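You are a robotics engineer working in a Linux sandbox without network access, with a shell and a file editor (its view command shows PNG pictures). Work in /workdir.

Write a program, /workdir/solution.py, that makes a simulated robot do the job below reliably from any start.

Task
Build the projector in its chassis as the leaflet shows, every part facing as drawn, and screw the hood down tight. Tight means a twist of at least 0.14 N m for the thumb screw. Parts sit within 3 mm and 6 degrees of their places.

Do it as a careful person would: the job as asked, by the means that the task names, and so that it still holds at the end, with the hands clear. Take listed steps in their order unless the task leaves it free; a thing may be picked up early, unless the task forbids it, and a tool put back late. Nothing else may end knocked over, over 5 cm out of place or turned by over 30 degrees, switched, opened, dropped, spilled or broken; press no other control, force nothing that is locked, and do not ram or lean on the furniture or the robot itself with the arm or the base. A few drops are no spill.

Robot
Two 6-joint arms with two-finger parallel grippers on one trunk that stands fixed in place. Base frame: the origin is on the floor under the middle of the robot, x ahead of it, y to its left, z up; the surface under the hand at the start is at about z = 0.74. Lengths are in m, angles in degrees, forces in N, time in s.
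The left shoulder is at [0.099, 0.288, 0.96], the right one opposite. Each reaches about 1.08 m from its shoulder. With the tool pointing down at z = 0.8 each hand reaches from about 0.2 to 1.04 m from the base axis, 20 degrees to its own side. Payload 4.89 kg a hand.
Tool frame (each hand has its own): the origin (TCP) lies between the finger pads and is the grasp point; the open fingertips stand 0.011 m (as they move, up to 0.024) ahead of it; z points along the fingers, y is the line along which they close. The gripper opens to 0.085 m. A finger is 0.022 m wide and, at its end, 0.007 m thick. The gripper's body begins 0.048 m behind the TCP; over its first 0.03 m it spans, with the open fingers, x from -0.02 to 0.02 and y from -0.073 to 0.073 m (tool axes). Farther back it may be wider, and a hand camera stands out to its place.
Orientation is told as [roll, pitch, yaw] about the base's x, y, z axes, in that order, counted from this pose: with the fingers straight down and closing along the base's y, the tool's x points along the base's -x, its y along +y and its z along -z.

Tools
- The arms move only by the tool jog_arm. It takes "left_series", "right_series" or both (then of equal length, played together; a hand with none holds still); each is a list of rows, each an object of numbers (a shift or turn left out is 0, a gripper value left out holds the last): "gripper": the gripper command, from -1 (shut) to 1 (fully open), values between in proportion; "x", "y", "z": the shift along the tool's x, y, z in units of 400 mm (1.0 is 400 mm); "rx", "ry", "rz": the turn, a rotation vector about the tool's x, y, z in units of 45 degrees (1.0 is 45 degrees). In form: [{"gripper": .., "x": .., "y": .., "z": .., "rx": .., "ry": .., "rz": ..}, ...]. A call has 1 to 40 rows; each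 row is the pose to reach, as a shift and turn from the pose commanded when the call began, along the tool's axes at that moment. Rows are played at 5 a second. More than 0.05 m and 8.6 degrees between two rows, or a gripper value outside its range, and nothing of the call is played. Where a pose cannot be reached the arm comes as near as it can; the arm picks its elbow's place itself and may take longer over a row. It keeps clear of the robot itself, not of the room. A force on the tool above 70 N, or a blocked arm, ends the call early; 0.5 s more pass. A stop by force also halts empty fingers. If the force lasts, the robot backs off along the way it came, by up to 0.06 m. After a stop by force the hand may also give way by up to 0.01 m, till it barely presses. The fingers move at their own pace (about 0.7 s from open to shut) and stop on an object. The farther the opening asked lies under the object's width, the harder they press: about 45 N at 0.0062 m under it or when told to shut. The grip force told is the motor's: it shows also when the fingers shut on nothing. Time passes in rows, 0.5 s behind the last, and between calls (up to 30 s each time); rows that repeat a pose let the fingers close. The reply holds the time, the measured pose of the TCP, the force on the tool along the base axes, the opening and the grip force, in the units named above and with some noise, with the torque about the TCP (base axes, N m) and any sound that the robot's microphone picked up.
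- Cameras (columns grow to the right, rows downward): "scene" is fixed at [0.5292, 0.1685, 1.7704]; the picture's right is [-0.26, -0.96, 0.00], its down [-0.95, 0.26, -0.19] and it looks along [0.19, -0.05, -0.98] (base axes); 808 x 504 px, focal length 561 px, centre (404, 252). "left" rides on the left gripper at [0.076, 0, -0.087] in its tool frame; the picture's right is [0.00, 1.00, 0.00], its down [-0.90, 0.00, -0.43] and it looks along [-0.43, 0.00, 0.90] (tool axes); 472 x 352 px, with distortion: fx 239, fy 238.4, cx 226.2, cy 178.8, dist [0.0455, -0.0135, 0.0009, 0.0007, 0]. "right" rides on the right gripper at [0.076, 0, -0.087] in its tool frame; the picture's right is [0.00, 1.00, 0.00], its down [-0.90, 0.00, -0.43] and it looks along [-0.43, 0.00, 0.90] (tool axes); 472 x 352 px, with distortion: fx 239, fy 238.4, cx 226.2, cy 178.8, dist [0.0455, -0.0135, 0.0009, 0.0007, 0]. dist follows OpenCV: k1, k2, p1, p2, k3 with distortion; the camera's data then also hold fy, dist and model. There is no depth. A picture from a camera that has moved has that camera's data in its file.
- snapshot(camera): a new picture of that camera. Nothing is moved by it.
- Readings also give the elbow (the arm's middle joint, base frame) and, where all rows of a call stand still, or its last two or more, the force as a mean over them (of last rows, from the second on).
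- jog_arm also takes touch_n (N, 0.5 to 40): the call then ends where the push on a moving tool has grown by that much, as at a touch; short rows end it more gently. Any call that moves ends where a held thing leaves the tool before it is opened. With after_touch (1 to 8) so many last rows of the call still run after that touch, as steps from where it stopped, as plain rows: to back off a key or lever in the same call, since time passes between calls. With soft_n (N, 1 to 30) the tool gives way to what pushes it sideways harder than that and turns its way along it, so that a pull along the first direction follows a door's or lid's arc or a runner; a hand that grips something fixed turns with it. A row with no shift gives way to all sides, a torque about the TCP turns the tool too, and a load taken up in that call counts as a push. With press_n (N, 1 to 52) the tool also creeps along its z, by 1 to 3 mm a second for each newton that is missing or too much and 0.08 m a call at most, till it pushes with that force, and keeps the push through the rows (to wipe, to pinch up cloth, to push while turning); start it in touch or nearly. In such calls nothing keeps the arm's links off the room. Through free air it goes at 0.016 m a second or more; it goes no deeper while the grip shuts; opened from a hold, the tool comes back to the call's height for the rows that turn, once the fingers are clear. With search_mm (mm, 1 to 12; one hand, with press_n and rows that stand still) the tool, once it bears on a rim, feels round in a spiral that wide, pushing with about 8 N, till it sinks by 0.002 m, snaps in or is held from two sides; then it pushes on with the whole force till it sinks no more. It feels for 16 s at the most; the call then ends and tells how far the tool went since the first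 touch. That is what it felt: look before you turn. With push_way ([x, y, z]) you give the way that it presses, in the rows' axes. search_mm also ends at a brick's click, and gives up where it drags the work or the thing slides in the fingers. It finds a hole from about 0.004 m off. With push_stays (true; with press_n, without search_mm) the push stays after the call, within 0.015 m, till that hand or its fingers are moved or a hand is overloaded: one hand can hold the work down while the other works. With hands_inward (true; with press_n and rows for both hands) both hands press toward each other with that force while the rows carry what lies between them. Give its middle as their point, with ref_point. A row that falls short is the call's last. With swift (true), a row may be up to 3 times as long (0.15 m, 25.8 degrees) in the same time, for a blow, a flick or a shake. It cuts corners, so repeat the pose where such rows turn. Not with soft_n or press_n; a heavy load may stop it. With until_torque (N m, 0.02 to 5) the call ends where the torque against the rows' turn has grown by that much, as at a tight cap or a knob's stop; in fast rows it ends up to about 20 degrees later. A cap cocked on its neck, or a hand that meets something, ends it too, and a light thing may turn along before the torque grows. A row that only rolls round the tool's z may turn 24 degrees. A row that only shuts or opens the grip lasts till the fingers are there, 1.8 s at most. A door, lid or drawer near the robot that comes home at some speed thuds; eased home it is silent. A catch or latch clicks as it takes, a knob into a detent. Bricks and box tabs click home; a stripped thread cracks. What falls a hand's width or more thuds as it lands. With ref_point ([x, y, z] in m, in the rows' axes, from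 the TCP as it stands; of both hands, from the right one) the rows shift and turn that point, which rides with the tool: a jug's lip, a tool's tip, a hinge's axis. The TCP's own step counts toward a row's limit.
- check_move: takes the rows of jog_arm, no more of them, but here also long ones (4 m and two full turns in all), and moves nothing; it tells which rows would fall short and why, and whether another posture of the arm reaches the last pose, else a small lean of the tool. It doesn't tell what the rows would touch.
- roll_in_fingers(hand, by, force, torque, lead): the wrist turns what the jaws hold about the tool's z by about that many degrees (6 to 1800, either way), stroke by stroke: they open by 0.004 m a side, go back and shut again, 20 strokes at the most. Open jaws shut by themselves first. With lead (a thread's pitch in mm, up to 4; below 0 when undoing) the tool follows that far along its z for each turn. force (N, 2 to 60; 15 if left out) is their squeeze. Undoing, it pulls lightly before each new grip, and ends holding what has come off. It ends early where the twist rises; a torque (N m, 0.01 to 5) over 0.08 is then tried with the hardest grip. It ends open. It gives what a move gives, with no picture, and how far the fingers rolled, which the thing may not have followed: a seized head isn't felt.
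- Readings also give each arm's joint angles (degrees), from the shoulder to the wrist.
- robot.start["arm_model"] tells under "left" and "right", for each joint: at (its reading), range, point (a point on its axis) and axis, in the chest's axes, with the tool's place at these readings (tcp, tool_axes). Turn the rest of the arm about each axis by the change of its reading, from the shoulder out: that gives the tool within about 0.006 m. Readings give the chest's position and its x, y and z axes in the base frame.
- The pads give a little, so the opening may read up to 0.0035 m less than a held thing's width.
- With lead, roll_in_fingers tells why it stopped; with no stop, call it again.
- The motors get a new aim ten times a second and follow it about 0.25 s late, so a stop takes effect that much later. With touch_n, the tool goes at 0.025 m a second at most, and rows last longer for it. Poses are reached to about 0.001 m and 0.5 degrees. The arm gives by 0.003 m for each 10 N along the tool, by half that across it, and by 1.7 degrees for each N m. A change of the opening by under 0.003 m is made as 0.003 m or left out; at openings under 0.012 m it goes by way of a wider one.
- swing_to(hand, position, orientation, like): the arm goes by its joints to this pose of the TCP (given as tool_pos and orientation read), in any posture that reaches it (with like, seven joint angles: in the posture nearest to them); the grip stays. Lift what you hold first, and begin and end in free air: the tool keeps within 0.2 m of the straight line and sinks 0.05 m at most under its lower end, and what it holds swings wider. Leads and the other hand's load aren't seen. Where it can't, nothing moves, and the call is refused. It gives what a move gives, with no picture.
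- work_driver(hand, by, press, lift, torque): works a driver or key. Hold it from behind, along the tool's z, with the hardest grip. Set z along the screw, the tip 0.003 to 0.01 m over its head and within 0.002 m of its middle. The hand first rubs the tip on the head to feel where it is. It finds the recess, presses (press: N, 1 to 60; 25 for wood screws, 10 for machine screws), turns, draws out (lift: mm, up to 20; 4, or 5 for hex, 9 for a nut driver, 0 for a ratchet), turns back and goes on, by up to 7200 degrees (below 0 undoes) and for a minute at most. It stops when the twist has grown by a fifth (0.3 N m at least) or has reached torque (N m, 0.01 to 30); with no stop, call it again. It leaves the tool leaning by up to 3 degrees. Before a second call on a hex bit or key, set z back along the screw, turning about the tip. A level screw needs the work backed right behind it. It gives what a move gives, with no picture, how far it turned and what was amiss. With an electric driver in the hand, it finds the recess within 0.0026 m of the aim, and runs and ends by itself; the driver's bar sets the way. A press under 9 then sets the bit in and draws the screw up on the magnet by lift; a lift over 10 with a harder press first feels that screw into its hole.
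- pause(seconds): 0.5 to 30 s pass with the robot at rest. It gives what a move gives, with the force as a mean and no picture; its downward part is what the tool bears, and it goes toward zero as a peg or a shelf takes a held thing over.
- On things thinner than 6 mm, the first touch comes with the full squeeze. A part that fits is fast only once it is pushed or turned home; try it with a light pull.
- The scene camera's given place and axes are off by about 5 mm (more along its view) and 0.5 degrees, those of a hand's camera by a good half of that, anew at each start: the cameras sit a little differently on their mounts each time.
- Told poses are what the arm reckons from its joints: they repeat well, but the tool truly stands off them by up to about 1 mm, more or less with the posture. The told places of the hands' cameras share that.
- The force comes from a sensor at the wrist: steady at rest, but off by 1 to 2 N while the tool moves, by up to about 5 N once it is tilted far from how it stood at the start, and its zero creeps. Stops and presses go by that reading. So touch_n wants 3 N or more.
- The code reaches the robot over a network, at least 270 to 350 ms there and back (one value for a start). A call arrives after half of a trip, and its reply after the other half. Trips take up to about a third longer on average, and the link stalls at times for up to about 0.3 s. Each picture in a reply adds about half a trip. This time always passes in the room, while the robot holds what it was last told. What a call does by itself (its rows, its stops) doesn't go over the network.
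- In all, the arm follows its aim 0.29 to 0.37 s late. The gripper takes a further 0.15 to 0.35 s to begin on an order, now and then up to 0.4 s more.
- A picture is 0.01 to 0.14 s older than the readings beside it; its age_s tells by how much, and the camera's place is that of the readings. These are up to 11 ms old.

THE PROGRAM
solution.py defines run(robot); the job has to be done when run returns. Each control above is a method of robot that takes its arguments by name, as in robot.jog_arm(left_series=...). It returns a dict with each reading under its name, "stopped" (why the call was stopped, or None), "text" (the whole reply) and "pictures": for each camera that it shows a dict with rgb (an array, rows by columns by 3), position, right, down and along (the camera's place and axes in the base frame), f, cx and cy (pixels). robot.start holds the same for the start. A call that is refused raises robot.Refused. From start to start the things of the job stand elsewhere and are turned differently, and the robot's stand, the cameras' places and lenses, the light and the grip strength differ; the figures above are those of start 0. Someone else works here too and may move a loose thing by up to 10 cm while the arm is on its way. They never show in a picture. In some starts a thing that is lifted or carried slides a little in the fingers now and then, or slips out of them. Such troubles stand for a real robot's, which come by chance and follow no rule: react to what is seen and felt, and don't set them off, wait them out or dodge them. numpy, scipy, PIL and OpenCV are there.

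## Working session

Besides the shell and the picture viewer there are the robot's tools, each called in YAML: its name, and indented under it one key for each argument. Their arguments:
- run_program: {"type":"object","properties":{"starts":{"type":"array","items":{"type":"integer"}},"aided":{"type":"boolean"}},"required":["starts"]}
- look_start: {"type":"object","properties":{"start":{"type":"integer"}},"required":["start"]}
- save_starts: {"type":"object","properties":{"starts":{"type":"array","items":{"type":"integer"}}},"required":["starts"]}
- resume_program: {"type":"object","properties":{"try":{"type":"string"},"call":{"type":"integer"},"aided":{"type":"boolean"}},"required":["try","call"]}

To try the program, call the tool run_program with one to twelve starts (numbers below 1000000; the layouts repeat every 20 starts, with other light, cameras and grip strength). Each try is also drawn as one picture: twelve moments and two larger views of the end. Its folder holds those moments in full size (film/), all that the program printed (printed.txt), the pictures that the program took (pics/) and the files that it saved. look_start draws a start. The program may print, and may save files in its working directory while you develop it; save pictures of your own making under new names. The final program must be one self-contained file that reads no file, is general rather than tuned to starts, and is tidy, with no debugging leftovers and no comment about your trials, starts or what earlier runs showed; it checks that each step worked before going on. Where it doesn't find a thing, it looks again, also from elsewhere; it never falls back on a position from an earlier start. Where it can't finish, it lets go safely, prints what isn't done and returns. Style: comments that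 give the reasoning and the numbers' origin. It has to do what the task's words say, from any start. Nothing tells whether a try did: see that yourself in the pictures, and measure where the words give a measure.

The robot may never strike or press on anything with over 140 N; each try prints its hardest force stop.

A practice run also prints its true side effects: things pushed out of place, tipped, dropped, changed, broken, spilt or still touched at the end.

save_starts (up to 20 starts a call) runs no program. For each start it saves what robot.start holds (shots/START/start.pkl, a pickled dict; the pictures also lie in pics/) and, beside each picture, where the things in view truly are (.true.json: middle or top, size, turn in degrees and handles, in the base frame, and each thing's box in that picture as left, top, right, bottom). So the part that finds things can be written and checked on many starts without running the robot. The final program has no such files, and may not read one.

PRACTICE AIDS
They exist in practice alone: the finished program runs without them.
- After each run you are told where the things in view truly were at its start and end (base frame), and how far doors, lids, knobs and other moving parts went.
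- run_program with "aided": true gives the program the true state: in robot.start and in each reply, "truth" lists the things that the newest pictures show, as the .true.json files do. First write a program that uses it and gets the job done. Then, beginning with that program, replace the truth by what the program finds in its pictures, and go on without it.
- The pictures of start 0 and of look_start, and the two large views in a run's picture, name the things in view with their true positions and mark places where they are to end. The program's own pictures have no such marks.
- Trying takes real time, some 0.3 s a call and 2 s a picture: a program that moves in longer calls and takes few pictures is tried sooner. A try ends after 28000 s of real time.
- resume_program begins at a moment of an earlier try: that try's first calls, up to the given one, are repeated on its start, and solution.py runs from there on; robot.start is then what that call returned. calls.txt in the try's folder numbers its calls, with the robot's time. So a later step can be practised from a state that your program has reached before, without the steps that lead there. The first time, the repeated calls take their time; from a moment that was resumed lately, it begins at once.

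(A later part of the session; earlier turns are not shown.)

```bash
cd /workdir/dev; cat src/50_arm.py src/60_scout.py
```

```text
# ---------------------------------------------------------------------------
# One arm, and what is known of the table
# ---------------------------------------------------------------------------

SQUEEZE = 7     # an opening this far under a part's width gives the full grip


class Arm:
    def __init__(self, robot, readings, name, side):
        self.robot, self.readings, self.name, self.side = robot, readings, name, side
        self.mount = pose()     # how the camera sits off its told pose
        self.zero = np.zeros(3)  # what makes its told places agree with the other arm's
        self.gain = np.ones(3)  # what undoes the camera's colour cast and exposure
        self.load = None        # the thing in the fingers,
        self.hold = None        # its pose in the tool frame,
        self.width = None       # and the opening with which it was gripped

    def reading(self, name):
        return np.array(self.readings[f'{self.name}_{name}'], float)

    @property
    def pose(self):
        turn = Rotation.from_euler('xyz', self.reading('orientation'), degrees=True)
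        return pose(1000 * self.reading('tool_pos') + self.zero, turn.as_rotvec(degrees=True)) @ DOWN

    @property
    def gap(self):
        return 1000 * float(self.reading('finger_gap'))

    def call(self, control, **arguments):
        """Works a control, keeps the readings, and notices if the load is gone."""
        try:
            reply = control(**arguments)
        except self.robot.Refused as refusal:
            raise Setback(f'the {self.name} arm refuses: {refusal}') from refusal
        self.readings.update(reply)
        if self.load:
            self.load.pose = self.pose @ self.hold
            if 'left the tool' in (reply['stopped'] or '') or self.gap < self.width - 3:
                thing, self.load = self.load, None
                thing.state, thing.tumbled = ASTRAY, True
                raise Setback(f'the {thing.name} has slipped out of the fingers')
        return reply

    def jog(self, tools, **options):
        """Plays tool poses as rows; two more at the end let the arm, which lags, come to rest."""
        steps = [np.concatenate(difference(pose(), inverse(self.pose) @ tool)) for tool in tools]
        rows = [dict(zip(('x', 'y', 'z', 'rx', 'ry', 'rz'), (step / np.repeat([400, 45], 3)).tolist()))
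                for step in steps]
        return self.call(self.robot.jog_arm, **{f'{self.name}_series': rows + 2 * rows[-1:]}, **options)

    def paced(self, path, stride):
        """Poses along a path from here, at most a stride and a row's turn apart."""
        path = [self.pose, *path]
        marks = np.cumsum([0] + [max(np.array(apart(*pair)) / (stride, 8)) + 1e-6 for pair in zip(path, path[1:])])
        tools = []
        for place in np.interp(np.linspace(0, marks[-1], int(marks[-1]) + 2)[1:-1], marks, range(len(path))):
            shift, turn = difference(path[int(place)], path[int(place) + 1])
            tools.append(moved(path[int(place)], place % 1 * shift, place % 1 * turn))
        return tools + path[-1:]

    def follow(self, path, stride=None):
        """Moves along a path through free air, more slowly with a load."""
        tools = self.paced(path, stride or (25 if self.load else 42))
        # A call is kept short of the half turn at which a rotation vector flips.
        for first in range(0, len(tools), 20):
            rows = tools[first:first + 20]
            reply = self.jog(rows)
            if max(apart(self.pose, rows[-1])) > 8:
                raise Setback(f'the {self.name} arm is held up: {reply["stopped"] or "out of reach"}')

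    def settle(self, goal):
        """Takes out what a move has left over; under 0.3 mm or degrees the joints' friction wins."""
        for _ in range(2):
            if max(apart(self.pose, goal)) > 0.3:
                self.jog(self.paced([goal], 5))

    def feel(self, goal, stride, force=5):
        """Goes straight toward a goal till it meets that force, and tells how far short it stopped."""
        self.jog(self.paced([goal], max(stride, apart(self.pose, goal)[0] / 36)), touch_n=force)
        return apart(self.pose, goal)[0]

    def wriggle_down(self, force, radius):
        """Presses straight down while feeling round for the way in."""
        self.jog([self.pose] * 3, press_n=force, search_mm=radius, push_way=(-self.pose[2, :3]).tolist())

    def open_to(self, gap):
        if abs(self.gap - gap) > 1.5:
            command = float(np.clip(2 * gap / WIDE_OPEN - 1, -1, 1))
            self.call(self.robot.jog_arm, **{f'{self.name}_series': [{'gripper': command}]})

    def let_go(self, gape):
        """Opens by so much a side and draws the fingers off."""
        self.load = None
        self.open_to(self.gap + 2 * gape)
        self.follow([moved(self.pose, 35 * way_out(self.pose))], 8)

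    def view(self):
        return View(self.robot.snapshot(camera=self.name)['pictures'][self.name], self)


class World:
    """The things of the job, as far as they have been found."""

    def __init__(self, robot):
        readings = dict(robot.start)
        self.arms = [Arm(robot, readings, 'left', 1), Arm(robot, readings, 'right', -1)]
        self.level = 740    # the table's height as the task gives it, till it has been measured
        self.table = None   # the outline of the table top
        self.jig, self.chassis, self.rack = Thing('jig', JIG), Thing('chassis', CHASSIS), Thing('rack', RACK)
        self.leaflet, self.stand, self.bin = Thing('leaflet', LEAFLET), Thing('stand', STAND), Thing('bin', BIN)
        # The parts stand in the order of the leaflet's steps.
        self.parts = [Thing(name, kind, self.chassis, pose((*place, FLOOR + kind.clamps[0].size[2] / 2), turn * Z))
                      for (name, (place, turn, _, _)), kind
                      in zip(SEATS.items(), (LAMP, FUNNEL, FRESNEL, FRESNEL, PANEL, MIRROR, LENS, BOARD, FAN))]
        self.hood = Thing('hood', HOOD, self.chassis, pose((0, 0, FLOOR + HOOD_HEIGHT / 2)))
        self.screws = [Thing(f'{rank} thumb screw', SCREW, self.hood, pose((*post, SCREW_HOME + THREAD_LENGTH)))
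                       for rank, post in zip(('first', 'second'), POSTS)]
        self.loose = [*self.parts, self.hood, *self.screws]
        self.things = [self.jig, self.chassis, self.rack, self.leaflet, self.stand, self.bin, *self.loose]
        self.last_relief = None, None

    def placed(self, *but):
        return [(thing.shape, thing.pose) for thing in self.things if thing.pose is not None and thing not in but]

    def bodies(self, *but):
        """All that may show in a picture, except these things."""
        return self.placed(*but) + [(self.table, pose(self.level * Z))]

    def relief(self, *but, also=()):
        """The heights of all that stands on the table, except these things."""
        bodies = [*self.placed(*but, *(arm.load for arm in self.arms)), *also]
        state = b''.join(frame.tobytes() for _, frame in bodies)
        if state != self.last_relief[0]:
            # The leaflet stands at the back of the table; behind it comes the wall.
            back = 1350 if self.leaflet.pose is None else carry(self.leaflet.pose, LEAFLET.shape.corners)[:, 0].max()
            self.last_relief = state, Relief(bodies, self.level, back)
        return self.last_relief[1]

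    def covered(self):
        """Whether the hood lies over the chassis: side by side on the table they are over 150 apart."""
        return apart(self.hood.pose, self.chassis.pose)[0] < 150

    def shut_in(self, thing):
        """Whether a part is under the hood, the hood under a screw, or a screw tight."""
        if thing in self.parts:
            return thing.seated and self.covered()
        return any(screw.seated for screw in self.screws) if thing is self.hood else thing.tight

    def cramped(self, screw):
        """Whether the hood, once it is on, would keep the hands from a screw that lay 5 mm nearer to it."""
        toward = difference(screw.pose, self.chassis.pose)[0] * (1, 1, 0)
        if self.hood.seated or np.linalg.norm(toward) > 250:
            return False
        relief = self.relief(*self.loose, also=[(HOOD.shape, self.chassis.pose @ self.hood.seat)])
        return not in_reach(relief, SCREW, moved(screw.pose, 5 * unit(toward)))

    def in_the_way(self, thing):
        """The fewest loose things that have to go for the fingers to get at this one, the highest first."""
        near = sorted((other for other in self.loose if other is not thing),
                      key=lambda other: apart(other.pose, thing.pose)[0] - other.shape.radius)
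        for count in (1, 2, 3):
            for some in itertools.combinations(near[:4], count):
                if in_reach(self.relief(thing, *some), thing.kind, thing.pose):
                    some = {*some, *(screw for screw in self.screws if screw.seated and self.hood in some)}
                    if not any(other.tight for other in some):
                        return sorted(some, key=lambda other: -other.pose[2, 3])
        return []

    def unclear(self):
        """The things that have to be looked for before the work goes on, those that have fallen first."""
        return sorted((thing for thing in self.loose if thing.state and not self.shut_in(thing)),
                      key=lambda thing: -thing.state)

    def nearer_arm(self, thing):
        """The arm that is better placed for both a thing and the chassis."""
        return self.arms[0 if thing.pose[1, 3] + self.chassis.pose[1, 3] > 0 else 1]

    def disturb(self, thing):
        """Notes that whatever is next to a thing may have been touched by it."""
        for other in self.loose:
            reach = other.shape.radius + thing.shape.radius + 40
            if np.linalg.norm((other.pose - thing.pose)[:2, 3]) < reach:
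                other.state = max(other.state, MAYBE_MOVED)

    def inland(self, points):
        """How far points lie inside the table's edge."""
        planes = self.table.solids[0].faces_and_edges[0]
        planes = planes[np.abs(planes[:, 2]) < 0.5]
        return -(points @ planes[:, :3].T + planes[:, 3]).max(axis=-1)

    def free_spots(self, thing):
        """Bare places with room for a thing and a hand, those best in reach of both arms first."""
        spots = np.stack(np.meshgrid(range(440, 900, 15), range(-600, 600, 15), [self.level]), axis=-1).reshape(-1, 3)
        relief, radius = self.relief(thing), int(thing.shape.radius)
        room = sum((relief.around(spots, radius + spare) < self.level + 1) * (self.inland(spots) > radius + 15)
                   for spare in (4, 15, 30, 50)).astype(float)
        cost = np.linalg.norm((spots - (560, 0, self.level)) / (150, 100, 1), axis=1) - 1.2 * room
        return [frame[:3, 3] for frame in unlike(thing.kind, pose(spots[room > 0][np.argsort(cost[room > 0])][:400]),
                                                 2, 120, 180)]

    def resting_places(self, thing, as_it_is=False):
        """Poses in which to put a thing down on the table: steady ones, or with the side up that is up now."""
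        kind = thing.kind
        turned = [spin @ kind.resting(side) for side in ([thing.pose[2, :3]] if as_it_is else kind.sides[:kind.steady])
                  for spin in turns_about(Z, 8)]
        return [pose(spot) @ frame for spot in self.free_spots(thing) for frame in unlike(kind, turned, 48, 99, 20)]
# ---------------------------------------------------------------------------
# Looking
# ---------------------------------------------------------------------------

HIGH = 1080     # a hand at this height clears the leaflet, the tallest thing on the table
# Places (x, y, pitch) from which the left hand sees its half of the table; the right one mirrors them.
LOOKOUTS = ((540, 400, 0), (770, 400, 0), (860, 330, -20), (730, 100, -10), (540, 120, 0))

# How far a guessed pose may be off: x, y, z and the turns about them.
ANYHOW = (10, 10, 10, 10, 10, 10)
UPRIGHT = (10, 10, 2, 0.01, 0.01, 10)
WITHIN_PLAY = (2, 2, 0.5, 0.01, 0.01, 1)
ARM_ERROR = (1, 1, 1, 0.01, 0.01, 0.1)


class Scout:
    """Moves the hands about and keeps the world up to date with their cameras."""

    def __init__(self, world):
        self.world = world
        self.arm = world.arms[0]    # the arm at work; the other one waits at its side

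    def raised(self, arm, tool):
        """The tool pose, lifted to where the hand can come and go."""
        return moved(tool, max(0, self.world.relief().travel_lack(arm, tool[None])[0] + 0.5) * Z)

    def park(self, arm):
        home = aimed((450, 620 * arm.side, HIGH), -Z, 0)
        if apart(arm.pose, home)[0] > 20:
            arm.follow(route(self.world.relief(), arm, home))

    def travel(self, arm, goal):
        for other in self.world.arms:
            if other is not arm:
                self.park(other)
        self.arm = arm
        arm.follow(route(self.world.relief(), arm, goal))

    def view(self):
        """A picture from where the hand is. Things that it misses in their places are to be looked for."""
        view = self.arm.view()
        for thing in self.world.loose:
            # A glint can raise a false alarm time and again, so each thing is allowed only a few.
            if thing.pose is not None and thing is not self.arm.load and not thing.state and thing.alarms < 3:
                support = colour_support(view, thing.shape, thing.pose, self.world.bodies(thing))
                if support.area > 0.3 * thing.shape.aspects.area.mean() and support.against > 0.35:
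                    thing.state, thing.alarms = MAYBE_MOVED, thing.alarms + 1
        return view

    def view_from(self, arm, tool):
        self.travel(arm, tool)
        arm.open_to(WIDE_OPEN)
        return self.view()

    def look_at(self, thing, frame, earlier=(), distance=None, rival=None):
        """One more view of a thing at that pose, by the arm at work if it gets there."""
        for arm in sorted(self.world.arms, key=lambda arm: arm is not self.arm):
            tool = viewpoint(self.world, arm, thing, frame, earlier, distance or 150 + 0.7 * thing.shape.radius, rival)
            if tool is not None:
                return self.view_from(arm, tool)
        raise Setback(f'no camera gets near the {thing.name}')

    def look_round(self, thing, count, distance=None):
        """So many views of a thing's place, from different sides."""
        views = []
        for _ in range(count):
            views.append(self.look_at(thing, thing.pose, views, distance))
        return views

    def survey(self, scatter=0):
        """Views of the whole table; with scatter, from other places than before."""
        views = []
        for arm, (x, y, pitch) in itertools.product(self.world.arms, LOOKOUTS):
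            back, aside, spin = LOT.uniform((0, -scatter, -scatter), scatter)
            place = x - back, y * arm.side + aside, HIGH
            views.append(self.view_from(arm, aimed(place, -pose(turn=pitch * Y)[:3, 2], spin)))
        return views

    def sighting(self, thing, guess, views, doubt=ANYHOW, reaches=FROM_AFAR):
        """The thing fitted to the views near a guess."""
        kind, others = thing.kind, self.world.bodies(thing)
        frame = fit(kind.shape, guess, views, others, doubt, reaches)
        if kind is SCREW:
            # Its turn about its own axis doesn't show; the grips want its y level.
            frame = frame @ pose(turn=np.degrees(np.arctan2(frame[2, 1], frame[2, 0])) * Z)
        side = frame[:3, :3] @ kind.sides[np.argmax(kind.sides @ frame[2, :3])]
        # What is level as nearly as the pictures can tell, a millimetre at its rim, is taken to be so.
        if angle(side, Z) < np.degrees(1 / kind.shape.radius):
            frame, doubt = moved(frame, turn=turn_onto(side, Z)), UPRIGHT
        return Sighting(kind.shape, fit(kind.shape, frame, views, others, doubt, FROM_NEAR[1:]), views, others)

    def best_of(self, thing, guesses, views, doubt=ANYHOW):
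        return max(self.sighting(thing, guess, views, doubt) for guess in guesses)

    def contest(self, thing, found, views, doubt=ANYHOW):
        """The best of a sighting and its flips, and the pose of the next best unless that is clearly worse."""
        kind = thing.kind
        size = np.ptp(kind.shape.corners, axis=0)
        flips = [found.pose @ turn for turn in QUARTER_TURNS
                 if np.abs(np.abs(turn[:3, :3]) @ size - size).max() < 10 and (doubt is ANYHOW or turn[2, 2] > 0.9)]
        field = [found] + [self.sighting(thing, flip, views, doubt, FROM_NEAR)
                           for flip in unlike(kind, [found.pose] + flips, 24, 1, 30)[1:]]
        scores = np.array([sighting.score for sighting in field])
        # Two fits to the same edges differ by up to 0.7 % of their score, which tells for large things.
        lead = max(CLEAR_LEAD, 0.015 * scores.max())
        if thing.pose is not None:
            # What hasn't fallen still has the same side up.
            same = [((sighting.pose @ kind.alike)[:, 2, :3] @ thing.pose[2, :3]).max() > 0.7 for sighting in field]
            scores[same] += (0.2 if thing.tumbled else 3) * lead
        first, *close = (field[i] for i in np.argsort(-scores) if scores[i] > scores.max() - lead)
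        return first, close[0].pose if close else None

    def search(self, thing, views, upright, near=None, reach=0):
        """Sightings of a thing within that reach of a pose, or anywhere on the table."""
        corners = self.world.table.corners[:, :2] if near is None else near[None, :2, 3]
        guesses = Search(thing.kind, views, self.world.bodies(thing), self.world.level).best(
            corners.min(axis=0) - reach, corners.max(axis=0) + reach, upright)
        return [self.sighting(thing, guess, views, UPRIGHT if upright else ANYHOW) for guess in guesses]

    def spot(self, things, views, share):
        """Finds things that stand on the table and show that share of their edges in a survey.

        It surveys again from elsewhere for those still missing. Only the bin may be absent.
        """
        for again in (False, True, True):
            if again:
                views += self.survey(40)
            # Of two things in one colour the larger comes first, lest the smaller be seen in it.
            for thing in sorted(things, key=lambda thing: -thing.shape.radius):
                if thing.pose is None and (sightings := self.search(thing, views, True)):
                    found, _ = self.contest(thing, max(sightings), views, UPRIGHT)
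                    if found.likely and found.share > share:
                        thing.pose = found.pose
            missing = [thing.name for thing in things if thing.pose is None and thing is not self.world.bin]
            if not missing:
                return
        raise Setback(f'the {missing[0]} is nowhere to be seen')

    def study(self, thing, guess):
        """Looks at a guess from several sides till the thing's pose is certain, and notes whether it is seated."""
        views, rival = [self.look_at(thing, guess)], None
        while len(views) < 5:
            views.append(self.look_at(thing, guess, views, rival=rival))
            found = self.sighting(thing, guess, views)
            if not found.sure or thing.tumbled:
                found = max([found] + self.search(thing, views, False, guess, 40))
            if found.score <= 0:
                break
            found, rival = self.contest(thing, found, views)
            # Views that were aimed beside the thing are too poor to settle its pose.
            aimed_well, guess = apart(guess, found.pose)[0] < 25, found.pose
            if found.sure and aimed_well and rival is None:
                thing.tumbled = False
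                break
        if not found.sure:
            raise Setback(f'the {thing.name} is not there')
        # Of poses that look alike, the one turned least from the last known is kept.
        known = guess if thing.kind is SCREW else thing.pose
        thing.pose = min(guess @ thing.kind.alike, key=lambda frame: apart(frame, known)[1])
        if apart(thing.pose, thing.holder.pose @ thing.seat)[0] < 10:
            self.refit(thing.holder, views)
        thing.seated = is_seated(thing)

    def guesses(self, thing):
        """Where a thing may be: where it was, near there, or anywhere on the table."""
        def likeliest(views, *where):
            sightings = self.search(thing, views, True, *where) + self.search(thing, views, False, *where)
            return unlike(thing.kind, [found.pose for found in sorted(sightings)[::-1]], 3, thing.shape.radius, 180)

        if thing.state == ASTRAY:
            drop = self.world.relief(thing).lack(carry(thing.pose, thing.shape.skin), 0, 0)
            thing.pose = moved(thing.pose, min(drop, 0) * Z)
        else:
            yield thing.pose
        with suppress(Setback):
            # A thing is moved by 100 at most, and rolls about as far when it falls.
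            yield from likeliest(self.look_round(thing, 3, 280), thing.pose, 160)
        yield from likeliest(self.survey(40))

    def locate(self, thing):
        """Finds a thing exactly, wherever it is now."""
        try:
            for guess in self.guesses(thing):
                with suppress(Setback):
                    return self.study(thing, guess)
            raise Setback(f'the {thing.name} is nowhere to be seen')
        finally:
            thing.state = UNDISTURBED

    def refit(self, thing, views, doubt=WITHIN_PLAY):
        """Corrects a thing's pose by a millimetre or two, and tells whether the views show it there."""
        others = self.world.bodies(thing)
        found = Sighting(thing.shape, fit(thing.shape, thing.pose, views, others, doubt, (5, 2.5, 1.5)), views, others)
        if found.likely:
            thing.pose = found.pose
        return found.likely

    def calibrate(self, arm, survey):
        """Learns how an arm's camera sits: only then do views of the jig from near and far agree."""
        world, jig, self.arm = self.world, self.world.jig, arm
        near = self.look_round(jig, 5)
        views = [view for view in survey + near if view.arm is arm]
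        for reaches in ((12, 8, 5, 3), (2, 1.5)):
            jig.pose = fit(JIG.shape, jig.pose, views, world.bodies(jig), UPRIGHT, reaches, arm)
            world.level = jig.pose[2, 3]
            world.chassis.pose = self.best_of(world.chassis, jig.pose @ JIG.alike, near, UPRIGHT).pose

    def sort_plates(self, full_rack):
        """Tells by their colours which plate stands in which slot of the rack, and which way round."""
        world = self.world
        self.arm = world.nearer_arm(full_rack)
        views = self.look_round(full_rack, 3)
        world.rack.pose = self.sighting(full_rack, full_rack.pose, views, UPRIGHT).pose
        plates = [part for part in world.parts if part.kind in (FRESNEL, PANEL, MIRROR, BOARD)]
        slots = [world.rack.pose @ pose((x, 0, RACK_FLOOR)) for x in RACK_SLOTS]
        choices = np.array([[slot @ plate.kind.resting(Z) @ HALF_TURNS[:2] for slot in slots] for plate in plates])
        scores = np.zeros(choices.shape[:3])
        for choice, view in itertools.product(np.ndindex(scores.shape), views):
            support = colour_support(view, plates[choice[0]].shape, choices[choice], world.bodies())
            scores[choice] += support.area * support.votes
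        for i, slot in zip(*linear_sum_assignment(-scores.max(axis=2))):
            plates[i].pose = choices[i, slot, scores[i, slot].argmax()]
        world.rack.pose = self.best_of(world.rack, world.rack.pose @ FULL_RACK.alike, views, UPRIGHT).pose

    def take_stock(self):
        """Finds the table and everything on it."""
        world = self.world
        left, right = world.arms
        for arm in world.arms:
            arm.follow([moved(arm.pose, (HIGH - arm.pose[2, 3]) * Z)])
        views = self.survey()
        points = np.vstack([view.table_points(world.level) for view in views])[:, :2].astype('f4')
        # The cameras' errors make the table seem a little larger than it is.
        middle, size, turn = cv2.minAreaRect(points)
        world.table = Shape([prism(cv2.boxPoints((middle, np.subtract(size, 20), turn)), (-1, 0), 'table')])
        # The hands go lower only when the tall things are known. Few edges fit before the calibration.
        tall = [world.leaflet, world.hood, world.bin]
        self.spot([world.jig, *tall], views, 0.35)
        world.chassis.pose = world.jig.pose
        self.calibrate(right, views)
        seen_by_right = world.jig.pose
        self.calibrate(left, views)
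        right.zero = difference(seen_by_right, world.jig.pose)[0]
        for view in views:
            view.correct()
        for thing in tall:
            if thing.pose is not None:
                thing.pose = self.sighting(thing, thing.pose, views, UPRIGHT).pose
        full_rack = Thing('rack', FULL_RACK)
        self.spot([full_rack], views, 0.55)
        self.sort_plates(full_rack)
        self.spot([world.stand, *world.loose], views, 0.65)


def is_seated(thing):
    """Whether a thing is within the task's 3 mm and 6 degrees of its seat, less the pictures' error."""
    seat = thing.holder.pose @ thing.seat
    off, turn = difference(seat, thing.pose)[0], turn_between(thing.kind, seat, thing.pose)
    if thing.kind is SCREW:
        # A screw leans a little till its thread takes, and sinks as it is turned.
        return np.hypot(*off[:2]) < 2.5 and -THREAD_LENGTH - 2 < off[2] < 2 and turn < 9
    return np.linalg.norm(off) < 2.6 and turn < 5.5
```

```bash
cd /workdir/dev; cat src/70_builder.py; cat build.py; cat plan1.py
```

```text
# ---------------------------------------------------------------------------
# Building
# ---------------------------------------------------------------------------

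TORQUE = 0.2        # N m; the task's 0.14 and a good margin for the wrist sensor's error
IN_SEAT = 2.5       # what stands on the mouth of its guides is at least twice as high over its seat
ON_TABLE = 8        # a load that has turned in the fingers may seem so much higher than it is
MOST_STEPS, MOST_SETBACKS, MOST_ASIDES = 150, 20, 5     # a job without any trouble takes under 30 steps


class Builder:
    def __init__(self, robot):
        self.world = World(robot)
        self.scout = Scout(self.world)
        self.leg = None     # the carry under way,
        self.origin = None  # and the pose from which it began
        self.clearing = []  # the things to be moved aside, in order, to free one that is cornered

    def gape(self, thing, tool, width):
        """How far the fingers can stand off a thing in this place."""
        relief = self.world.relief(thing)
        return next((gape for gape in (8, 5) if relief.hand_lack(tool[None], gripper(width, gape), TIGHT) <= 0), GAPE)

    def take(self, thing, leg):
        """Grips a thing and draws it out of its place."""
        arm, scout = leg.arm, self.scout

        def approach(back):
            tool = thing.pose @ leg.grip
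            return moved(tool, back * way_out(tool))

        gape = self.gape(thing, approach(0), leg.width)
        scout.travel(arm, scout.raised(arm, approach(35)))
        arm.open_to(leg.width + 2 * gape)
        # A last look from right above shows whether it is still there.
        if not scout.refit(thing, [scout.view()]) or thing.state:
            raise Setback(f'the {thing.name} is not where it was')
        if arm.feel(approach(35), 5) > 4 or arm.feel(approach(0), 4) > 3:
            arm.follow([approach(35)], 8)
            raise Setback(f'the fingers meet something on their way to the {thing.name}')
        arm.open_to(leg.width - SQUEEZE)
        if abs(arm.gap - leg.width) > 2:
            arm.let_go(max(gape + (leg.width - arm.gap) / 2, 2))
            raise Setback(f'the fingers have not closed on the {thing.name} as they should')
        # The pads centre and square the thing; along them it stays as the hand has really come to stand.
        shift, turn = difference(pose(), inverse(arm.pose) @ approach(0))
        arm.load, arm.width = thing, arm.gap
        arm.hold = pose(shift * (1, 0, 1), turn * (0, 1, 0)) @ inverse(leg.grip)
        self.leg, self.origin = leg, thing.pose
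        arm.follow([moved(arm.pose, 35 * way_out(arm.pose))], 8)

    def check_hold(self, arm, view):
        """Corrects the load's pose in the fingers by a picture."""
        thing = arm.load
        others = self.world.bodies(thing)

        def fitted(guess, doubt=(1, 1, 4, 3, 3, 3), reaches=FROM_AFAR):
            return Sighting(thing.shape, fit(thing.shape, guess, [view], others, doubt, reaches), [view], others)

        # One picture tells little about the distance, so the grip is trusted unless the load has plainly slid.
        kept = fitted(thing.pose, (0.3,) * 6, FROM_NEAR)
        slid = max(fitted(moved(thing.pose, -drop * Z)) for drop in (0, 5, 10, 15))
        plainly = slid.score > kept.score + 0.1 * abs(slid.score) and max(apart(slid.pose, kept.pose)) > 2
        found = slid if plainly else kept
        if found.votes < 0.1:
            # If not even its colours are in place, it has swung about the pads.
            pads = arm.pose @ pose((fingertip(arm.gap) - 6) * Z)
            found = max(found, *map(fitted, pads @ turns_about(Y, 30) @ inverse(pads) @ thing.pose))
        thing.pose = found.pose
        arm.hold = inverse(arm.pose) @ thing.pose

    def put(self, thing, leg):
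        """Carries the load to the leg's goal, lowers it till it stands, and lets go."""
        arm, scout, goal = leg.arm, self.scout, leg.goal

        def stuck():
            return thing.pose[2, 3] > goal[2, 3] + (IN_SEAT if leg.final else ON_TABLE)

        planned = goal @ inverse(arm.hold)
        scout.travel(arm, scout.raised(arm, planned))
        # Load and seat show in one picture, so the camera's errors cancel.
        view = scout.view()
        self.check_hold(arm, view)
        if leg.final and thing.kind is not HOOD:
            seat = inverse(thing.holder.pose) @ goal
            # A hand that holds a screw sees the hood too flatly to tell how that is turned.
            scout.refit(thing.holder, [view], ARM_ERROR if thing.kind is SCREW else WITHIN_PLAY)
            goal = thing.holder.pose @ seat
        tool = goal @ inverse(arm.hold)
        mouth = moved(tool, self.world.relief().lack(carry(goal, thing.shape.skin), 2, 4) * Z)
        # Whether the load has slid or not, it stands before the hand is this low.
        bottom = moved(tool, (min(planned[2, 3] - tool[2, 3], 0) - 3) * Z)
        at_mouth = arm.feel(mouth, 5) < 4
        if at_mouth:
            arm.settle(mouth)
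            # A touch on a chamfer stops the hand as well; a slightly firmer push slides off it.
            for force in (6, 9, 12):
                arm.feel(bottom, 1.5, force)
                if not stuck():
                    break
        if stuck():
            self.check_hold(arm, scout.view())
        if stuck() and at_mouth and leg.final:
            arm.wriggle_down(8, 3)
        if stuck():
            raise Setback(f'the {thing.name} does not go down')
        # What isn't put down on one of its sides may topple.
        thing.tumbled = (thing.kind.sides @ goal[2, :3]).max() < 0.99 and not leg.final
        arm.let_go(self.gape(thing, arm.pose, leg.width))

    def put_back(self, thing):
        """Gets rid of a load that won't go where it should: back where it was, or onto the bare table."""
        world, leg = self.world, self.leg
        place, self.origin = self.origin, None
        if place is None or apart(place, world.chassis.pose)[0] < 130:
            places = world.resting_places(thing)
            held = Grips(leg.grip[None], np.array([leg.width]), np.zeros(1))
            costs = [grip_costs(world.relief(), thing.kind, held, place)[world.arms.index(leg.arm), 0]
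                     + LOT.uniform(0, 0.2) for place in places]
            if not np.isfinite(costs).any():
                raise Setback(f'there is no place to put the {thing.name} down')
            place = places[np.argmin(costs)]
        self.put(thing, leg._replace(goal=place, final=False))

    def advance(self, thing, aside=False):
        """Looks where a thing is and carries it one leg of the way to its seat, or aside onto the bare table."""
        world, scout = self.world, self.scout
        if apart(scout.arm.pose, thing.pose)[0] > 120:
            scout.arm = world.nearer_arm(thing)
        # The hood hides its seat while it is carried, so that is looked at beforehand.
        closing = thing is world.hood and not (aside or world.covered())
        for _ in range(2):
            if closing:
                scout.refit(world.chassis, scout.look_round(world.chassis, 2))
            scout.locate(thing)
            if (thing.seated and not aside) or (closing and world.unclear()):
                return
            leg = plan(world, thing, scout.arm, aside)
            # Each arm errs in its own way, so the one that carries looks for itself.
            if leg.arm is scout.arm:
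                break
            scout.arm = leg.arm
        thing.seated = False
        try:
            self.take(thing, leg)
            self.put(thing, leg)
        except Setback:
            world.disturb(thing)
            if thing.state != ASTRAY:
                thing.mishaps.append(leg.grip)
            raise

    def move_aside(self, thing):
        thing.asides += 1
        self.advance(thing, aside=True)
        self.clearing = [other for other in self.clearing if other is not thing]

    def turning_pose(self, screw):
        """The arm and the tool pose to turn a screw with: upright, or leaning as little as the reach needs."""
        head = np.r_[(screw.holder.pose @ screw.seat)[:2, 3], screw.pose[2, 3]]
        relief = self.world.relief(screw)
        arms = sorted(self.world.arms, key=lambda arm: arm is not self.scout.arm)
        for lean, arm in itertools.product(range(9), arms):
            outward = unit((head - shoulder_of(arm.side)) * (1, 1, 0))
            along = unit(np.tan(np.radians(lean)) * outward - Z)
            # The pads end 4 past the middle of the head, and so keep off the hood when it is down.
            tools = np.array([aimed(head + (4 - fingertip(HEAD_WIDTH)) * along, along, spin)
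                              for spin in range(0, 360, 10)])
            # With the last joint in its middle there is room for strokes either way.
            tool = tools[np.argmin(np.abs(posture(arm.side, tools).roll))]
            if (posture(arm.side, self.scout.raised(arm, tool)[None]).stretch < FULL_STRETCH - 8
                    and relief.hand_lack(tools, gripper(HEAD_WIDTH, 4), TIGHT).max() <= 0):
                return arm, tool
        raise Setback(f'no hand can turn the {screw.name}')

    def tighten(self, screw):
        """Turns a screw that stands in its post till it takes the torque, and sees that its head is down."""
        scout = self.scout
        scout.arm = self.turning_pose(screw)[0]
        scout.locate(screw)
        if not screw.seated:
            return
        arm, tool = self.turning_pose(screw)
        scout.travel(arm, scout.raised(arm, tool))
        arm.open_to(HEAD_WIDTH + 14)
        if arm.feel(tool, 4) > 3:
            raise Setback(f'the fingers meet something on their way to the {screw.name}')
        # Each call makes about two turns; the thread has six and a quarter.
        for _ in range(6):
            arm.settle(tool)
            stop = arm.call(arm.robot.roll_in_fingers, hand=arm.name, by=800, lead=PITCH, torque=TORQUE)['stopped']
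            if stop:
                break
            tool = moved(tool, (arm.pose[2, 3] - tool[2, 3]) * Z)
        arm.let_go(GAPE)
        scout.locate(screw)
        height = carry(inverse(screw.holder.pose), screw.pose[:3, 3])[2] - SCREW_HOME
        if 'torque asked' not in (stop or '') or not screw.seated or height > 1.5:
            raise Setback(f'the {screw.name} has not come tight ({stop})')
        screw.tight = True

    def unfinished(self):
        """The job's steps that are left, in their order, each as words, a method and the thing that it takes."""
        world = self.world
        return ([('fit', self.advance, thing) for thing in world.loose if not thing.seated]
                + [('tighten', self.tighten, screw) for screw in world.screws if not screw.tight])

    def errands(self):
        """What has to be seen to before the job goes on, in the same form."""
        world = self.world
        hindering = self.clearing + [screw for screw in world.screws if world.cramped(screw)]
        return ([('put down', self.put_back, arm.load) for arm in world.arms if arm.load]
                + [('look for', self.scout.locate, thing) for thing in world.unclear()]
                + [('move aside', self.move_aside, thing) for thing in hindering if thing.asides < MOST_ASIDES])

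    def build(self):
        self.scout.take_stock()
        setbacks = 0
        for _ in range(MOST_STEPS):
            steps = self.errands() + self.unfinished()
            if not steps or setbacks == MOST_SETBACKS:
                break
            words, step, thing = steps[0]
            try:
                step(thing)
            except Setback as setback:
                print(f'Setback in trying to {words} the {thing.name}: {setback}.')
                setbacks += 1
                if isinstance(setback, Cornered):
                    self.clearing = [*self.world.in_the_way(thing), thing, *self.clearing]

    def stand_clear(self):
        """Lowers any load till it rests, lets go of it, and takes the hands away."""
        for arm in self.world.arms:
            with suppress(Setback):
                if arm.load:
                    drop = self.world.relief().lack(carry(arm.load.pose, arm.load.shape.skin), 0, -3)
                    arm.feel(moved(arm.pose, min(drop, 0) * Z), 3)
                    arm.let_go(GAPE)
            with suppress(Setback):
                self.scout.park(arm)


def run(robot):
    builder = Builder(robot)
    try:
        builder.build()
    except Setback as setback:
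        print(f'Giving up: {setback}.')
    finally:
        builder.stand_clear()
    left = [f'{words} the {thing.name}' for words, _, thing in builder.unfinished()]
    print(f'Not done: {", ".join(left)}.' if left else 'The projector is built and its hood is screwed down tight.')
"""build.py [harness options...]: concatenates src into solution.py; with arguments, appends the practice harness."""
import sys,glob
src='\n\n'.join(open(f).read().rstrip()+'\n' for f in sorted(glob.glob('/workdir/dev/src/*.py')))
src=src.replace('import Rotation\n\n\nX, Y','import Rotation\n\nX, Y')
open('/workdir/dev/sol.py','w').write(src)
if len(sys.argv)>1 and sys.argv[1]!='final':
    src+='\n\nOPT=dict('+','.join(sys.argv[2:])+')\n'+open('/workdir/dev/harness.py').read()
if len(sys.argv)>1: open('/workdir/solution.py','w').write(src)
compile(src,'s','exec'); print(len(src.splitlines()),'lines')
"""Kinematic dry run of the planner and routes on all layouts, with true poses and no vision."""
from off import *
import json,time
def layout(n):
    class R: start=pickle.load(open(f'/workdir/shots/{n}/start.pkl','rb'))
    b=Builder(R); w=b.world; tr=[]
    for f in glob.glob(f'/workdir/shots/{n}/**/*.true.json',recursive=True):
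        j=json.load(open(f)); tr+=j if isinstance(j,list) else j['things']
    used=[]
    for th in w.loose+[w.chassis,w.leaflet]:
        key=th.name.split()[-1] if 'fresnel' not in th.name else 'fresnel'
        x=[x for x in tr if key in x['name'] and x['centre'] not in used]
        if not x: continue
        x=x[0]; used.append(x['centre'])
        T=pose(turn=x['yaw']*Z)@(pose(turn=180*Z)@SCREW.resting(X) if th.kind is SCREW else pose())
        T[:3,3]=np.array(x['centre'])*1000-T[:3,:3]@(th.shape.corners.max(0)+th.shape.corners.min(0))/2; th.pose=T
    c=w.parts[4].pose[:3,3]*(1,1,0)+(-60,-285,740)
    w.jig.pose=w.chassis.pose=pose(c,-90*Z); w.rack.pose=pose(c+(60,245,0),-90*Z); w.stand.pose=pose(c+(-135,-100,0),-90*Z); w.bin.pose=pose(c+(350,-440,0))
    if w.leaflet.pose is None: w.leaflet.pose=pose(c+(260,-20,0),-90*Z)
    w.table=Shape([box((c[0]-245,c[0]+432),(c[1]-600,c[1]+600),(-1,0),'table')])
    for a in w.arms: a.readings[a.name+'_finger_gap']=.085
    def follow(arm,path,stride=None):
        T=path[-1]; arm.readings[arm.name+'_tool_pos']=T[:3,3]/1000; arm.readings[arm.name+'_orientation']=Rotation.from_matrix((T@inverse(DOWN))[:3,:3]).as_euler('xyz',degrees=True)
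    Arm.follow=follow; Arm.open_to=lambda a,g:a.readings.update({a.name+'_finger_gap':g/1000})
    class V:
        def __init__(s,a): s.eye=carry(a.pose,CAMERA_AT)
    Scout.view=lambda s:V(s.arm)
    for a in w.arms: a.follow([moved(a.pose,(HIGH-a.pose[2,3])*Z)])
    return b
def dry(b,th,aside=False):
    w,s=b.world,b.scout; out=''; s.arm=w.nearer_arm(th)
    for _ in range(5):
        if th.kind is SCREW: x,y=th.pose[2 if abs(th.pose[2,2])<.95 else 0,:2]; th.pose=th.pose@pose(turn=np.degrees(np.arctan2(y,x))*Z)
        v=s.look_round(th,2); base=angle(v[0].eye-th.pose[:3,3],v[1].eye-th.pose[:3,3])
        if base<25: out+='base%.0f!'%base
        leg=plan(w,th,s.arm,aside); a=leg.arm; T=th.pose@leg.grip
        out+='%s%d:%.0f>%.0f%s'%(a.name[0],leg.width,angle(T[:3,2],-Z),angle((leg.goal@leg.grip)[:3,2],-Z),'' if leg.final else '+')
        s.travel(a,s.raised(a,moved(T,35*way_out(T)))); a.follow([moved(T,35*way_out(T))]); a.open_to(leg.width); a.load=th; a.hold=inverse(leg.grip)
        s.travel(a,s.raised(a,leg.goal@leg.grip)); a.load=None; th.pose=leg.goal; a.follow([moved(leg.goal@leg.grip,35*Z)])
        if leg.final or aside: s.look_round(th,2); return out.replace(':0>0','')
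    return out+'LOOP'
if __name__=='__main__':
  for n in map(int,sys.argv[1:]):
    b=layout(n); out=[]; t0=time.time()
    for sc in b.world.screws:
        if b.world.cramped(sc):
            try: out.append('A:'+dry(b,sc,True))
            except Setback as e: out.append(f'[aside {e}]'); b.scout.arm.load=None
    for th in b.world.loose:
        if th.pose is None: th.pose=th.holder.pose@th.seat; out.append('?'); continue
        try: out.append(dry(b,th))
        except Setback as e: out.append(f'[{th.name}: {e}]'); th.pose=th.holder.pose@th.seat; b.scout.arm.load=None
    for sc in b.world.screws:
        try: a,T=b.turning_pose(sc); b.scout.travel(a,b.scout.raised(a,T)); out.append('T%s%.0f'%(a.name[0],angle(T[:3,2],-Z)))
        except Setback as e: out.append(f'[{e}]')
    print(n,b.world.chassis.pose[:2,3],*out,'%.0fs'%(time.time()-t0),flush=True)
```

```bash
cd /workdir/dev; export OMP_NUM_THREADS=1; python build.py; (python plan1.py 0 1 2 3 4 5 6 7 8 9 > out/p1a.txt 2>&1 & python plan1.py 10 11 12 13 14 15 16 17 18 19 > out/p1b.txt 2>&1; wait); cat out/p1a.txt out/p1b.txt
```

```text
1935 lines
0 [830.  70.] l44 l46 l52 l52 l52 l5:15>15 l32 l56 r40:15>15 r16:15>15 l22:30>60 r22+r22:30>60 Tr3 Tl0 12s
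1 [780. -30.] l44 r46 l52 l52 l52 l5:15>15 l32 l56 l40 r16 r22:30>60 r22:30>60 Tr0 Tr0 8s
2 [780.  20.] base9!l28:30>30+l44 l46 l52 l52 l52 l52 l32 l56 l40 r16 l22:30>60 l22:30>60 Tr0 Tr0 9s
3 [680.  70.] l44 l46 l52 l52 l52 l52 l32 l56 l40 r16 l22:30>60 l22:30>60 Tl0 Tl0 8s
4 [680.  70.] l44 l46 l52 l52 l52 l52 l32 l56 r40 r16 r22:30>60 l22:30>60 Tl0 Tl0 8s
5 [730.  20.] l44 l46 l52 l52 l52 l52 r32 l56 l40 r16 l28+l22:30>60 l22:30>60 Tl0 Tl0 10s
6 [680. -30.] l44 l46 l52 l52 l52 l52 r32 l56 l40 r16 r22+r22:30>60 r22:30>60 Tr0 Tr0 10s
7 [730. -30.] l44 l46 l52 l52 l52 l52 l32 l56 r40 r16 r22:30>60 r22:30>60 Tr0 Tr0 8s
8 [ 780. -130.] r44 r46 l52:15>15 r52:15>15 l52:15>15 r5:15>15 l32:15>15 r56 r40 r16 r22:30>60 r22:15>15+r22:30>60 Tr0 Tr0 10s
9 [730. -80.] r44 l46 l52 l52 l52 l5:15>15 r32 l56 l40 r16 r22:30>60 r22:15>0+r22:30>60 Tr0 Tr0 10s
10 [730. -80.] base19!l44:30>30 r46 l52 l52 l52 l5:15>15 r32 l56 r40 r16 r22:30>60 r22:30>60 Tr0 Tr0 10s
11 [ 830. -130.] A:r28+ r44 r46 l52:30>30 r5:15>15 l52:30>30 r5:30>30 l32:15>15 r5:15>15 r40 r16 r22:30>60 r22:30>60 Tr0 Tr0 9s
12 [830. -30.] A:r22:15>15+ l44 l46 l52:15>15 l52:15>15 l52:15>15 r5:45>45 r32:15>15 l56 l40 r16 r22:30>60 r22:30>60 Tr0 Tr0 10s
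13 [ 630. -130.] l44 r46 l52 r52 l52 r52 r32 r56 r40 r16 r22:30>60 r22:15>0+r22:30>60 Tr0 Tr0 11s
14 [830. -80.] A:r28:15>0+ r44 l46:15>15 l52:15>15 l5:15>15 l52:30>30 r5:30>30 r32 l56 r40 r16 l22:30>60 r22:30>60 Tr0 Tr0 9s
15 [680. -30.] l44 r46 l52 l52 l52 l52 l32 l56 r40 r16 r22:30>60 r22:30>60 Tr0 Tr0 8s
16 [630.  20.] l44 l46 l52 l52 l52 l52 l32 l56 l40 r16 l22:30>60 r22:30>60 Tr0 Tr0 8s
17 [780.  70.] l44 l46 l52 l52 l52 l52 l32 l56 l40 r16 l22:15>15+l22:30>60 r22:30>60 Tr0 Tr0 9s
18 [630.  70.] l44 l46 l52 l52 l52 l52 l32 l56 l40 r16 l22:30>60 l22:30>60 Tl0 Tl0 8s
19 [780. -30.] l44 l46:15>15 l52 l52 l52 l5:15>15 l32 l56 r40 r16 r22:30>60 l22:30>60 Tr0 Tr0 8s
```

```bash
cd /workdir; ls runs/003_start3/ | head -30; cat dev/mont.py | head -30; cat dev/harness.py
```

```text
calls.txt
film
film.png
leaf_00.pkl
leaf_01.pkl
leaf_02.pkl
leaf_03.pkl
leaf_10.pkl
leaf_11.pkl
leaf_12.pkl
leaf_13.pkl
leaf_20.pkl
leaf_21.pkl
leaf_22.pkl
leaf_23.pkl
leaf_all.pkl
pics
printed.txt
solution.py
import sys,pickle,cv2,numpy as np,argparse
a=argparse.ArgumentParser(); a.add_argument('files',nargs='+'); a.add_argument('-o',default='dev/out/m.png'); a.add_argument('-s',type=float,default=1); a.add_argument('-c',type=int,default=2); a.add_argument('--crop',default=None); a.add_argument('-r',action='store_true')
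a=a.parse_args()
ims=[]
for f in a.files:
    im=pickle.load(open(f,'rb'))['rgb'][...,::-1].copy() if f.endswith('pkl') else cv2.imread(f)
    if a.crop:
        x0,y0,x1,y1=map(int,a.crop.split(',')); im=im[y0:y1,x0:x1]
    if a.r: im=im[::-1,::-1]
    im=cv2.resize(np.ascontiguousarray(im),None,fx=a.s,fy=a.s,interpolation=cv2.INTER_CUBIC if a.s>=1 else cv2.INTER_AREA)
    cv2.putText(im,'/'.join(f.split('/')[-2:])[:-4],(3,12),0,0.42,(0,255,255),1)
    ims.append(im)
h=max(i.shape[0] for i in ims); w=max(i.shape[1] for i in ims)
ims=[np.pad(i,((0,h-i.shape[0]),(0,w-i.shape[1]),(0,0))) for i in ims]
while len(ims)%a.c: ims.append(ims[0]*0)
cv2.imwrite(a.o,np.vstack([np.hstack(ims[i:i+a.c]) for i in range(0,len(ims),a.c)]))
# ---- practice harness ----
import pickle, sys, time, traceback, functools
_LOG=open(OPT.get('log','log.txt'),'w'); _S=dict(n=0,t=0,truth={},pics=0,drops=0); _R=np.random.default_rng()
def log(*a): _LOG.write(f"[{_S['n']:3d} {_S['t']:5.0f}s c{time.process_time():4.0f}] "+' '.join(str(x) for x in a)+'\n'); _LOG.flush()
_print=print
def print(*a): log('PRINT',*a)
def ps(T):
    if T is None: return 'None'
    e=Rotation.from_matrix(T[:3,:3]).as_rotvec(degrees=True); return '(%.1f %.1f %.1f|%.1f %.1f %.1f)'%(*T[:3,3],*e)
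NAMES={'lamp':'lamp','funnel':'funnel','fresnel':'fresnel','panel':'panel','mirror':'mirror','unit':'unit','board':'board','fan':'fan','hood':'hood','screw':'screw','chassis':'chassis','leaflet':'leaflet'}
def truth_of(thing,T=None):
    T=thing.pose if T is None else T
    key=[k for k in NAMES if k in thing.name]
    c=[t for n,ts in _S['truth'].items() if key and key[0] in n for t in ts]
    if not c or T is None: return ''
    mid=carry(T,(thing.shape.corners.max(0)+thing.shape.corners.min(0))/2)
    t=min(c,key=lambda t:np.linalg.norm(np.array(t['centre'])*1000-mid))
    d=mid-np.array(t['centre'])*1000; dy=(np.degrees(np.arctan2(T[1,0],T[0,0]))-t['yaw']+180)%360-180
    return 'ERR(%.1f %.1f %.1f yaw %.0f tilt %.0f/%.0f)'%(*d,dy,angle(T[:3,2],Z),t['tilt'])
class Recorder:
    def __init__(s,robot):
        s.r=robot; s.Refused=robot.Refused; s.start=robot.start; s.f=open('rec.pkl','wb') if OPT.get('rec',1) else None; s.keep('start',{},robot.start)
    def keep(s,name,kw,r):
        tr={}
        for t in r.get('truth') or []: tr.setdefault(t['name'],[]).append(t)
        for n,ts in tr.items():
            old=_S['truth'].get(n,[])
            if len(ts)==1 and ('screw' in n or 'fresnel' in n) and old: ts=ts+[max(old,key=lambda o:np.linalg.norm(np.subtract(o['centre'],ts[0]['centre'])))]
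            _S['truth'][n]=ts
        _S['t']=r.get('time',_S['t'])
        if s.f: pickle.dump((name,kw,dict(r)),s.f); s.f.flush()
    def __getattr__(s,name):
        def call(**kw):
            w=_S.get('w'); a=w and [a for a in w.arms if a.load]
            if a and name=='jog_arm' and len(kw)==1 and _S['drops']<OPT.get('maxdrops',4) and any(k in a[0].load.name for k in OPT.get('only',[''])):
                key=a[0].name+'_series'; rows=kw[key]
                if len(rows)>4 and _R.random()<OPT.get('drop',0)*len(rows)/30:
                    i=_R.integers(len(rows)-2); g=min(1,2*(a[0].gap+14)/85-1); _S['drops']+=1; log('FORCED DROP',a[0].load.name,'row',i,'of',len(rows))
                    r=dict(s.r.jog_arm(**{key:rows[:i]+[dict(x,gripper=g) for x in rows[i:i+4]]})); r['stopped']='the held thing left the tool'; _S['n']+=1; s.keep(name,kw,r); return r
            r=getattr(s.r,name)(**kw); _S['n']+=1; _S['pics']+=name=='snapshot'; s.keep(name,kw,r)
            if name!='snapshot':
                ex=[l for l in r['text'].split('\n') if not l.startswith(('left','right','chest','time'))]
                if ex: log('   reply',name,str(ex).replace('; the commanded pose now lies on the row\'s line, as far along as the tool got','').replace('the force on the tool changed by as much as was asked','touch'))
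            return r
        return call
def trace(owner,name,fmt):
    f=owner[name] if isinstance(owner,dict) else getattr(owner,name)
    @functools.wraps(f)
    def g(*a,**k):
        pre=fmt(*a,**k); next(pre); r=f(*a,**k)
        try: pre.send(r)
        except StopIteration: pass
        return r
    if isinstance(owner,dict): owner[name]=g
    else: setattr(owner,name,g)
def sg(s): return 's%.0f v%.2f e%.2f w%.2f'%(s.score,s.votes,s.share,s.worst)
def _contest(self,thing,best,views,doubt=None):
    b,rival=yield; log('  seen',thing.name,len(views),views[-1].arm.name[0],ps(b.pose),sg(b),'RIVAL' if rival is not None else '','FLIP' if b is not best else '','' if b.sure else 'UNSURE',truth_of(thing,b.pose))
trace(Scout,'contest',_contest)
def _study(self,thing,guess,f=Scout.study):
    try: return f(self,thing,guess)
    except Setback as e: log('  study FAILED',e,ps(guess),truth_of(thing,guess)); raise
Scout.study=_study
def _view(self):
    was={t for t in self.world.loose if t.state}; v=yield; v.n=_S['n']
    for t in self.world.loose:
        if t.state and t not in was: log('  ALARM',t.name,np.round(colour_support(v,t.shape,t.pose,self.world.bodies(t)),2).tolist(),truth_of(t))
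    if OPT.get('rec',1): pickle.dump((_S['n'],v.arm.mount,self.world.level,self.world.table and self.world.table.corners,{t.name:t.pose for t in self.world.things},v.arm.load and v.arm.load.name,v.arm.zero),open('states.pkl','ab'))
trace(Scout,'view',_view)
def _cal(self,arm,*a):
    yield; log('calibrated',arm.name,'mount',ps(arm.mount),'jig',ps(self.world.jig.pose),'chassis',ps(self.world.chassis.pose),truth_of(self.world.chassis))
trace(Scout,'calibrate',_cal)
def _refit(self,thing,views,*a):
    T=thing.pose; yield; log('  refit',thing.name,ps(pose(*difference(T,thing.pose))),truth_of(thing))
trace(Scout,'refit',_refit)
def _plan(world,thing,*a):
    l=yield; log(' plan',thing.name,l.arm.name,'width',l.width,'final' if l.final else 'STOP '+ps(l.goal),'lean %.0f->%.0f'%(angle((thing.pose@l.grip)[:3,2],-Z),angle((l.goal@l.grip)[:3,2],-Z)),'tip',carry(l.grip,[0,0,fingertip(l.width)]).round(1))
trace(globals(),'plan',_plan)
def _hold(self,arm,view):
    h=arm.hold; yield; log('  hold',ps(pose(*difference(h,arm.hold))),truth_of(arm.load))
trace(Builder,'check_hold',_hold)
def _let(self,gape):
    t=self.load
    if t: log('  let go',t.name,'in seat',ps(inverse(t.holder.pose@t.seat)@t.pose),'F',self.reading('contact_force'),'gape',gape,truth_of(t))
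    yield
trace(Arm,'let_go',_let)
def _seated(t):
    r=yield
    if apart(t.holder.pose@t.seat,t.pose)[0]<10: log('  seated',r,t.name,ps(inverse(t.holder.pose@t.seat)@t.pose))
trace(globals(),'is_seated',_seated)
class Done(BaseException): pass
def _stock(self):
    _S['w']=self.world; yield; log('stock level %.1f'%self.world.level,'table',self.world.table.corners[:4,:2].round().tolist())
    for t in self.world.things: log('   ',t.name,ps(t.pose),truth_of(t))
    if OPT.get('stock_only'): raise Done
trace(Scout,'take_stock',_stock)
_run=run
def run(robot):
    global _R; _R=np.random.default_rng([OPT.get('seed',0),int(abs(sum(robot.start['left_tool_pos'])+robot.start['pictures']['scene']['position'][0])*1e4)])
    try: _run(Recorder(robot))
    except Done: pass
    except Exception: log('CRASH',traceback.format_exc()); _print('CRASH',traceback.format_exc()[-300:])
    log('END pics',_S['pics'])
```

```bash
cd /workdir; python dev/mont.py runs/003_start3/leaf_all.pkl -s 3 -c 1 -o dev/out/m0.png; python dev/mont.py runs/003_start3/leaf_0*.pkl -s 1.7 -c 2 -o dev/out/m1.png; python dev/mont.py runs/003_start3/leaf_1*.pkl -s 1.7 -c 2 -o dev/out/m2.png;  python dev/mont.py runs/003_start3/leaf_2*.pkl -s 1.7 -c 2 -o dev/out/m3.png
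```

```text
(no output)
```

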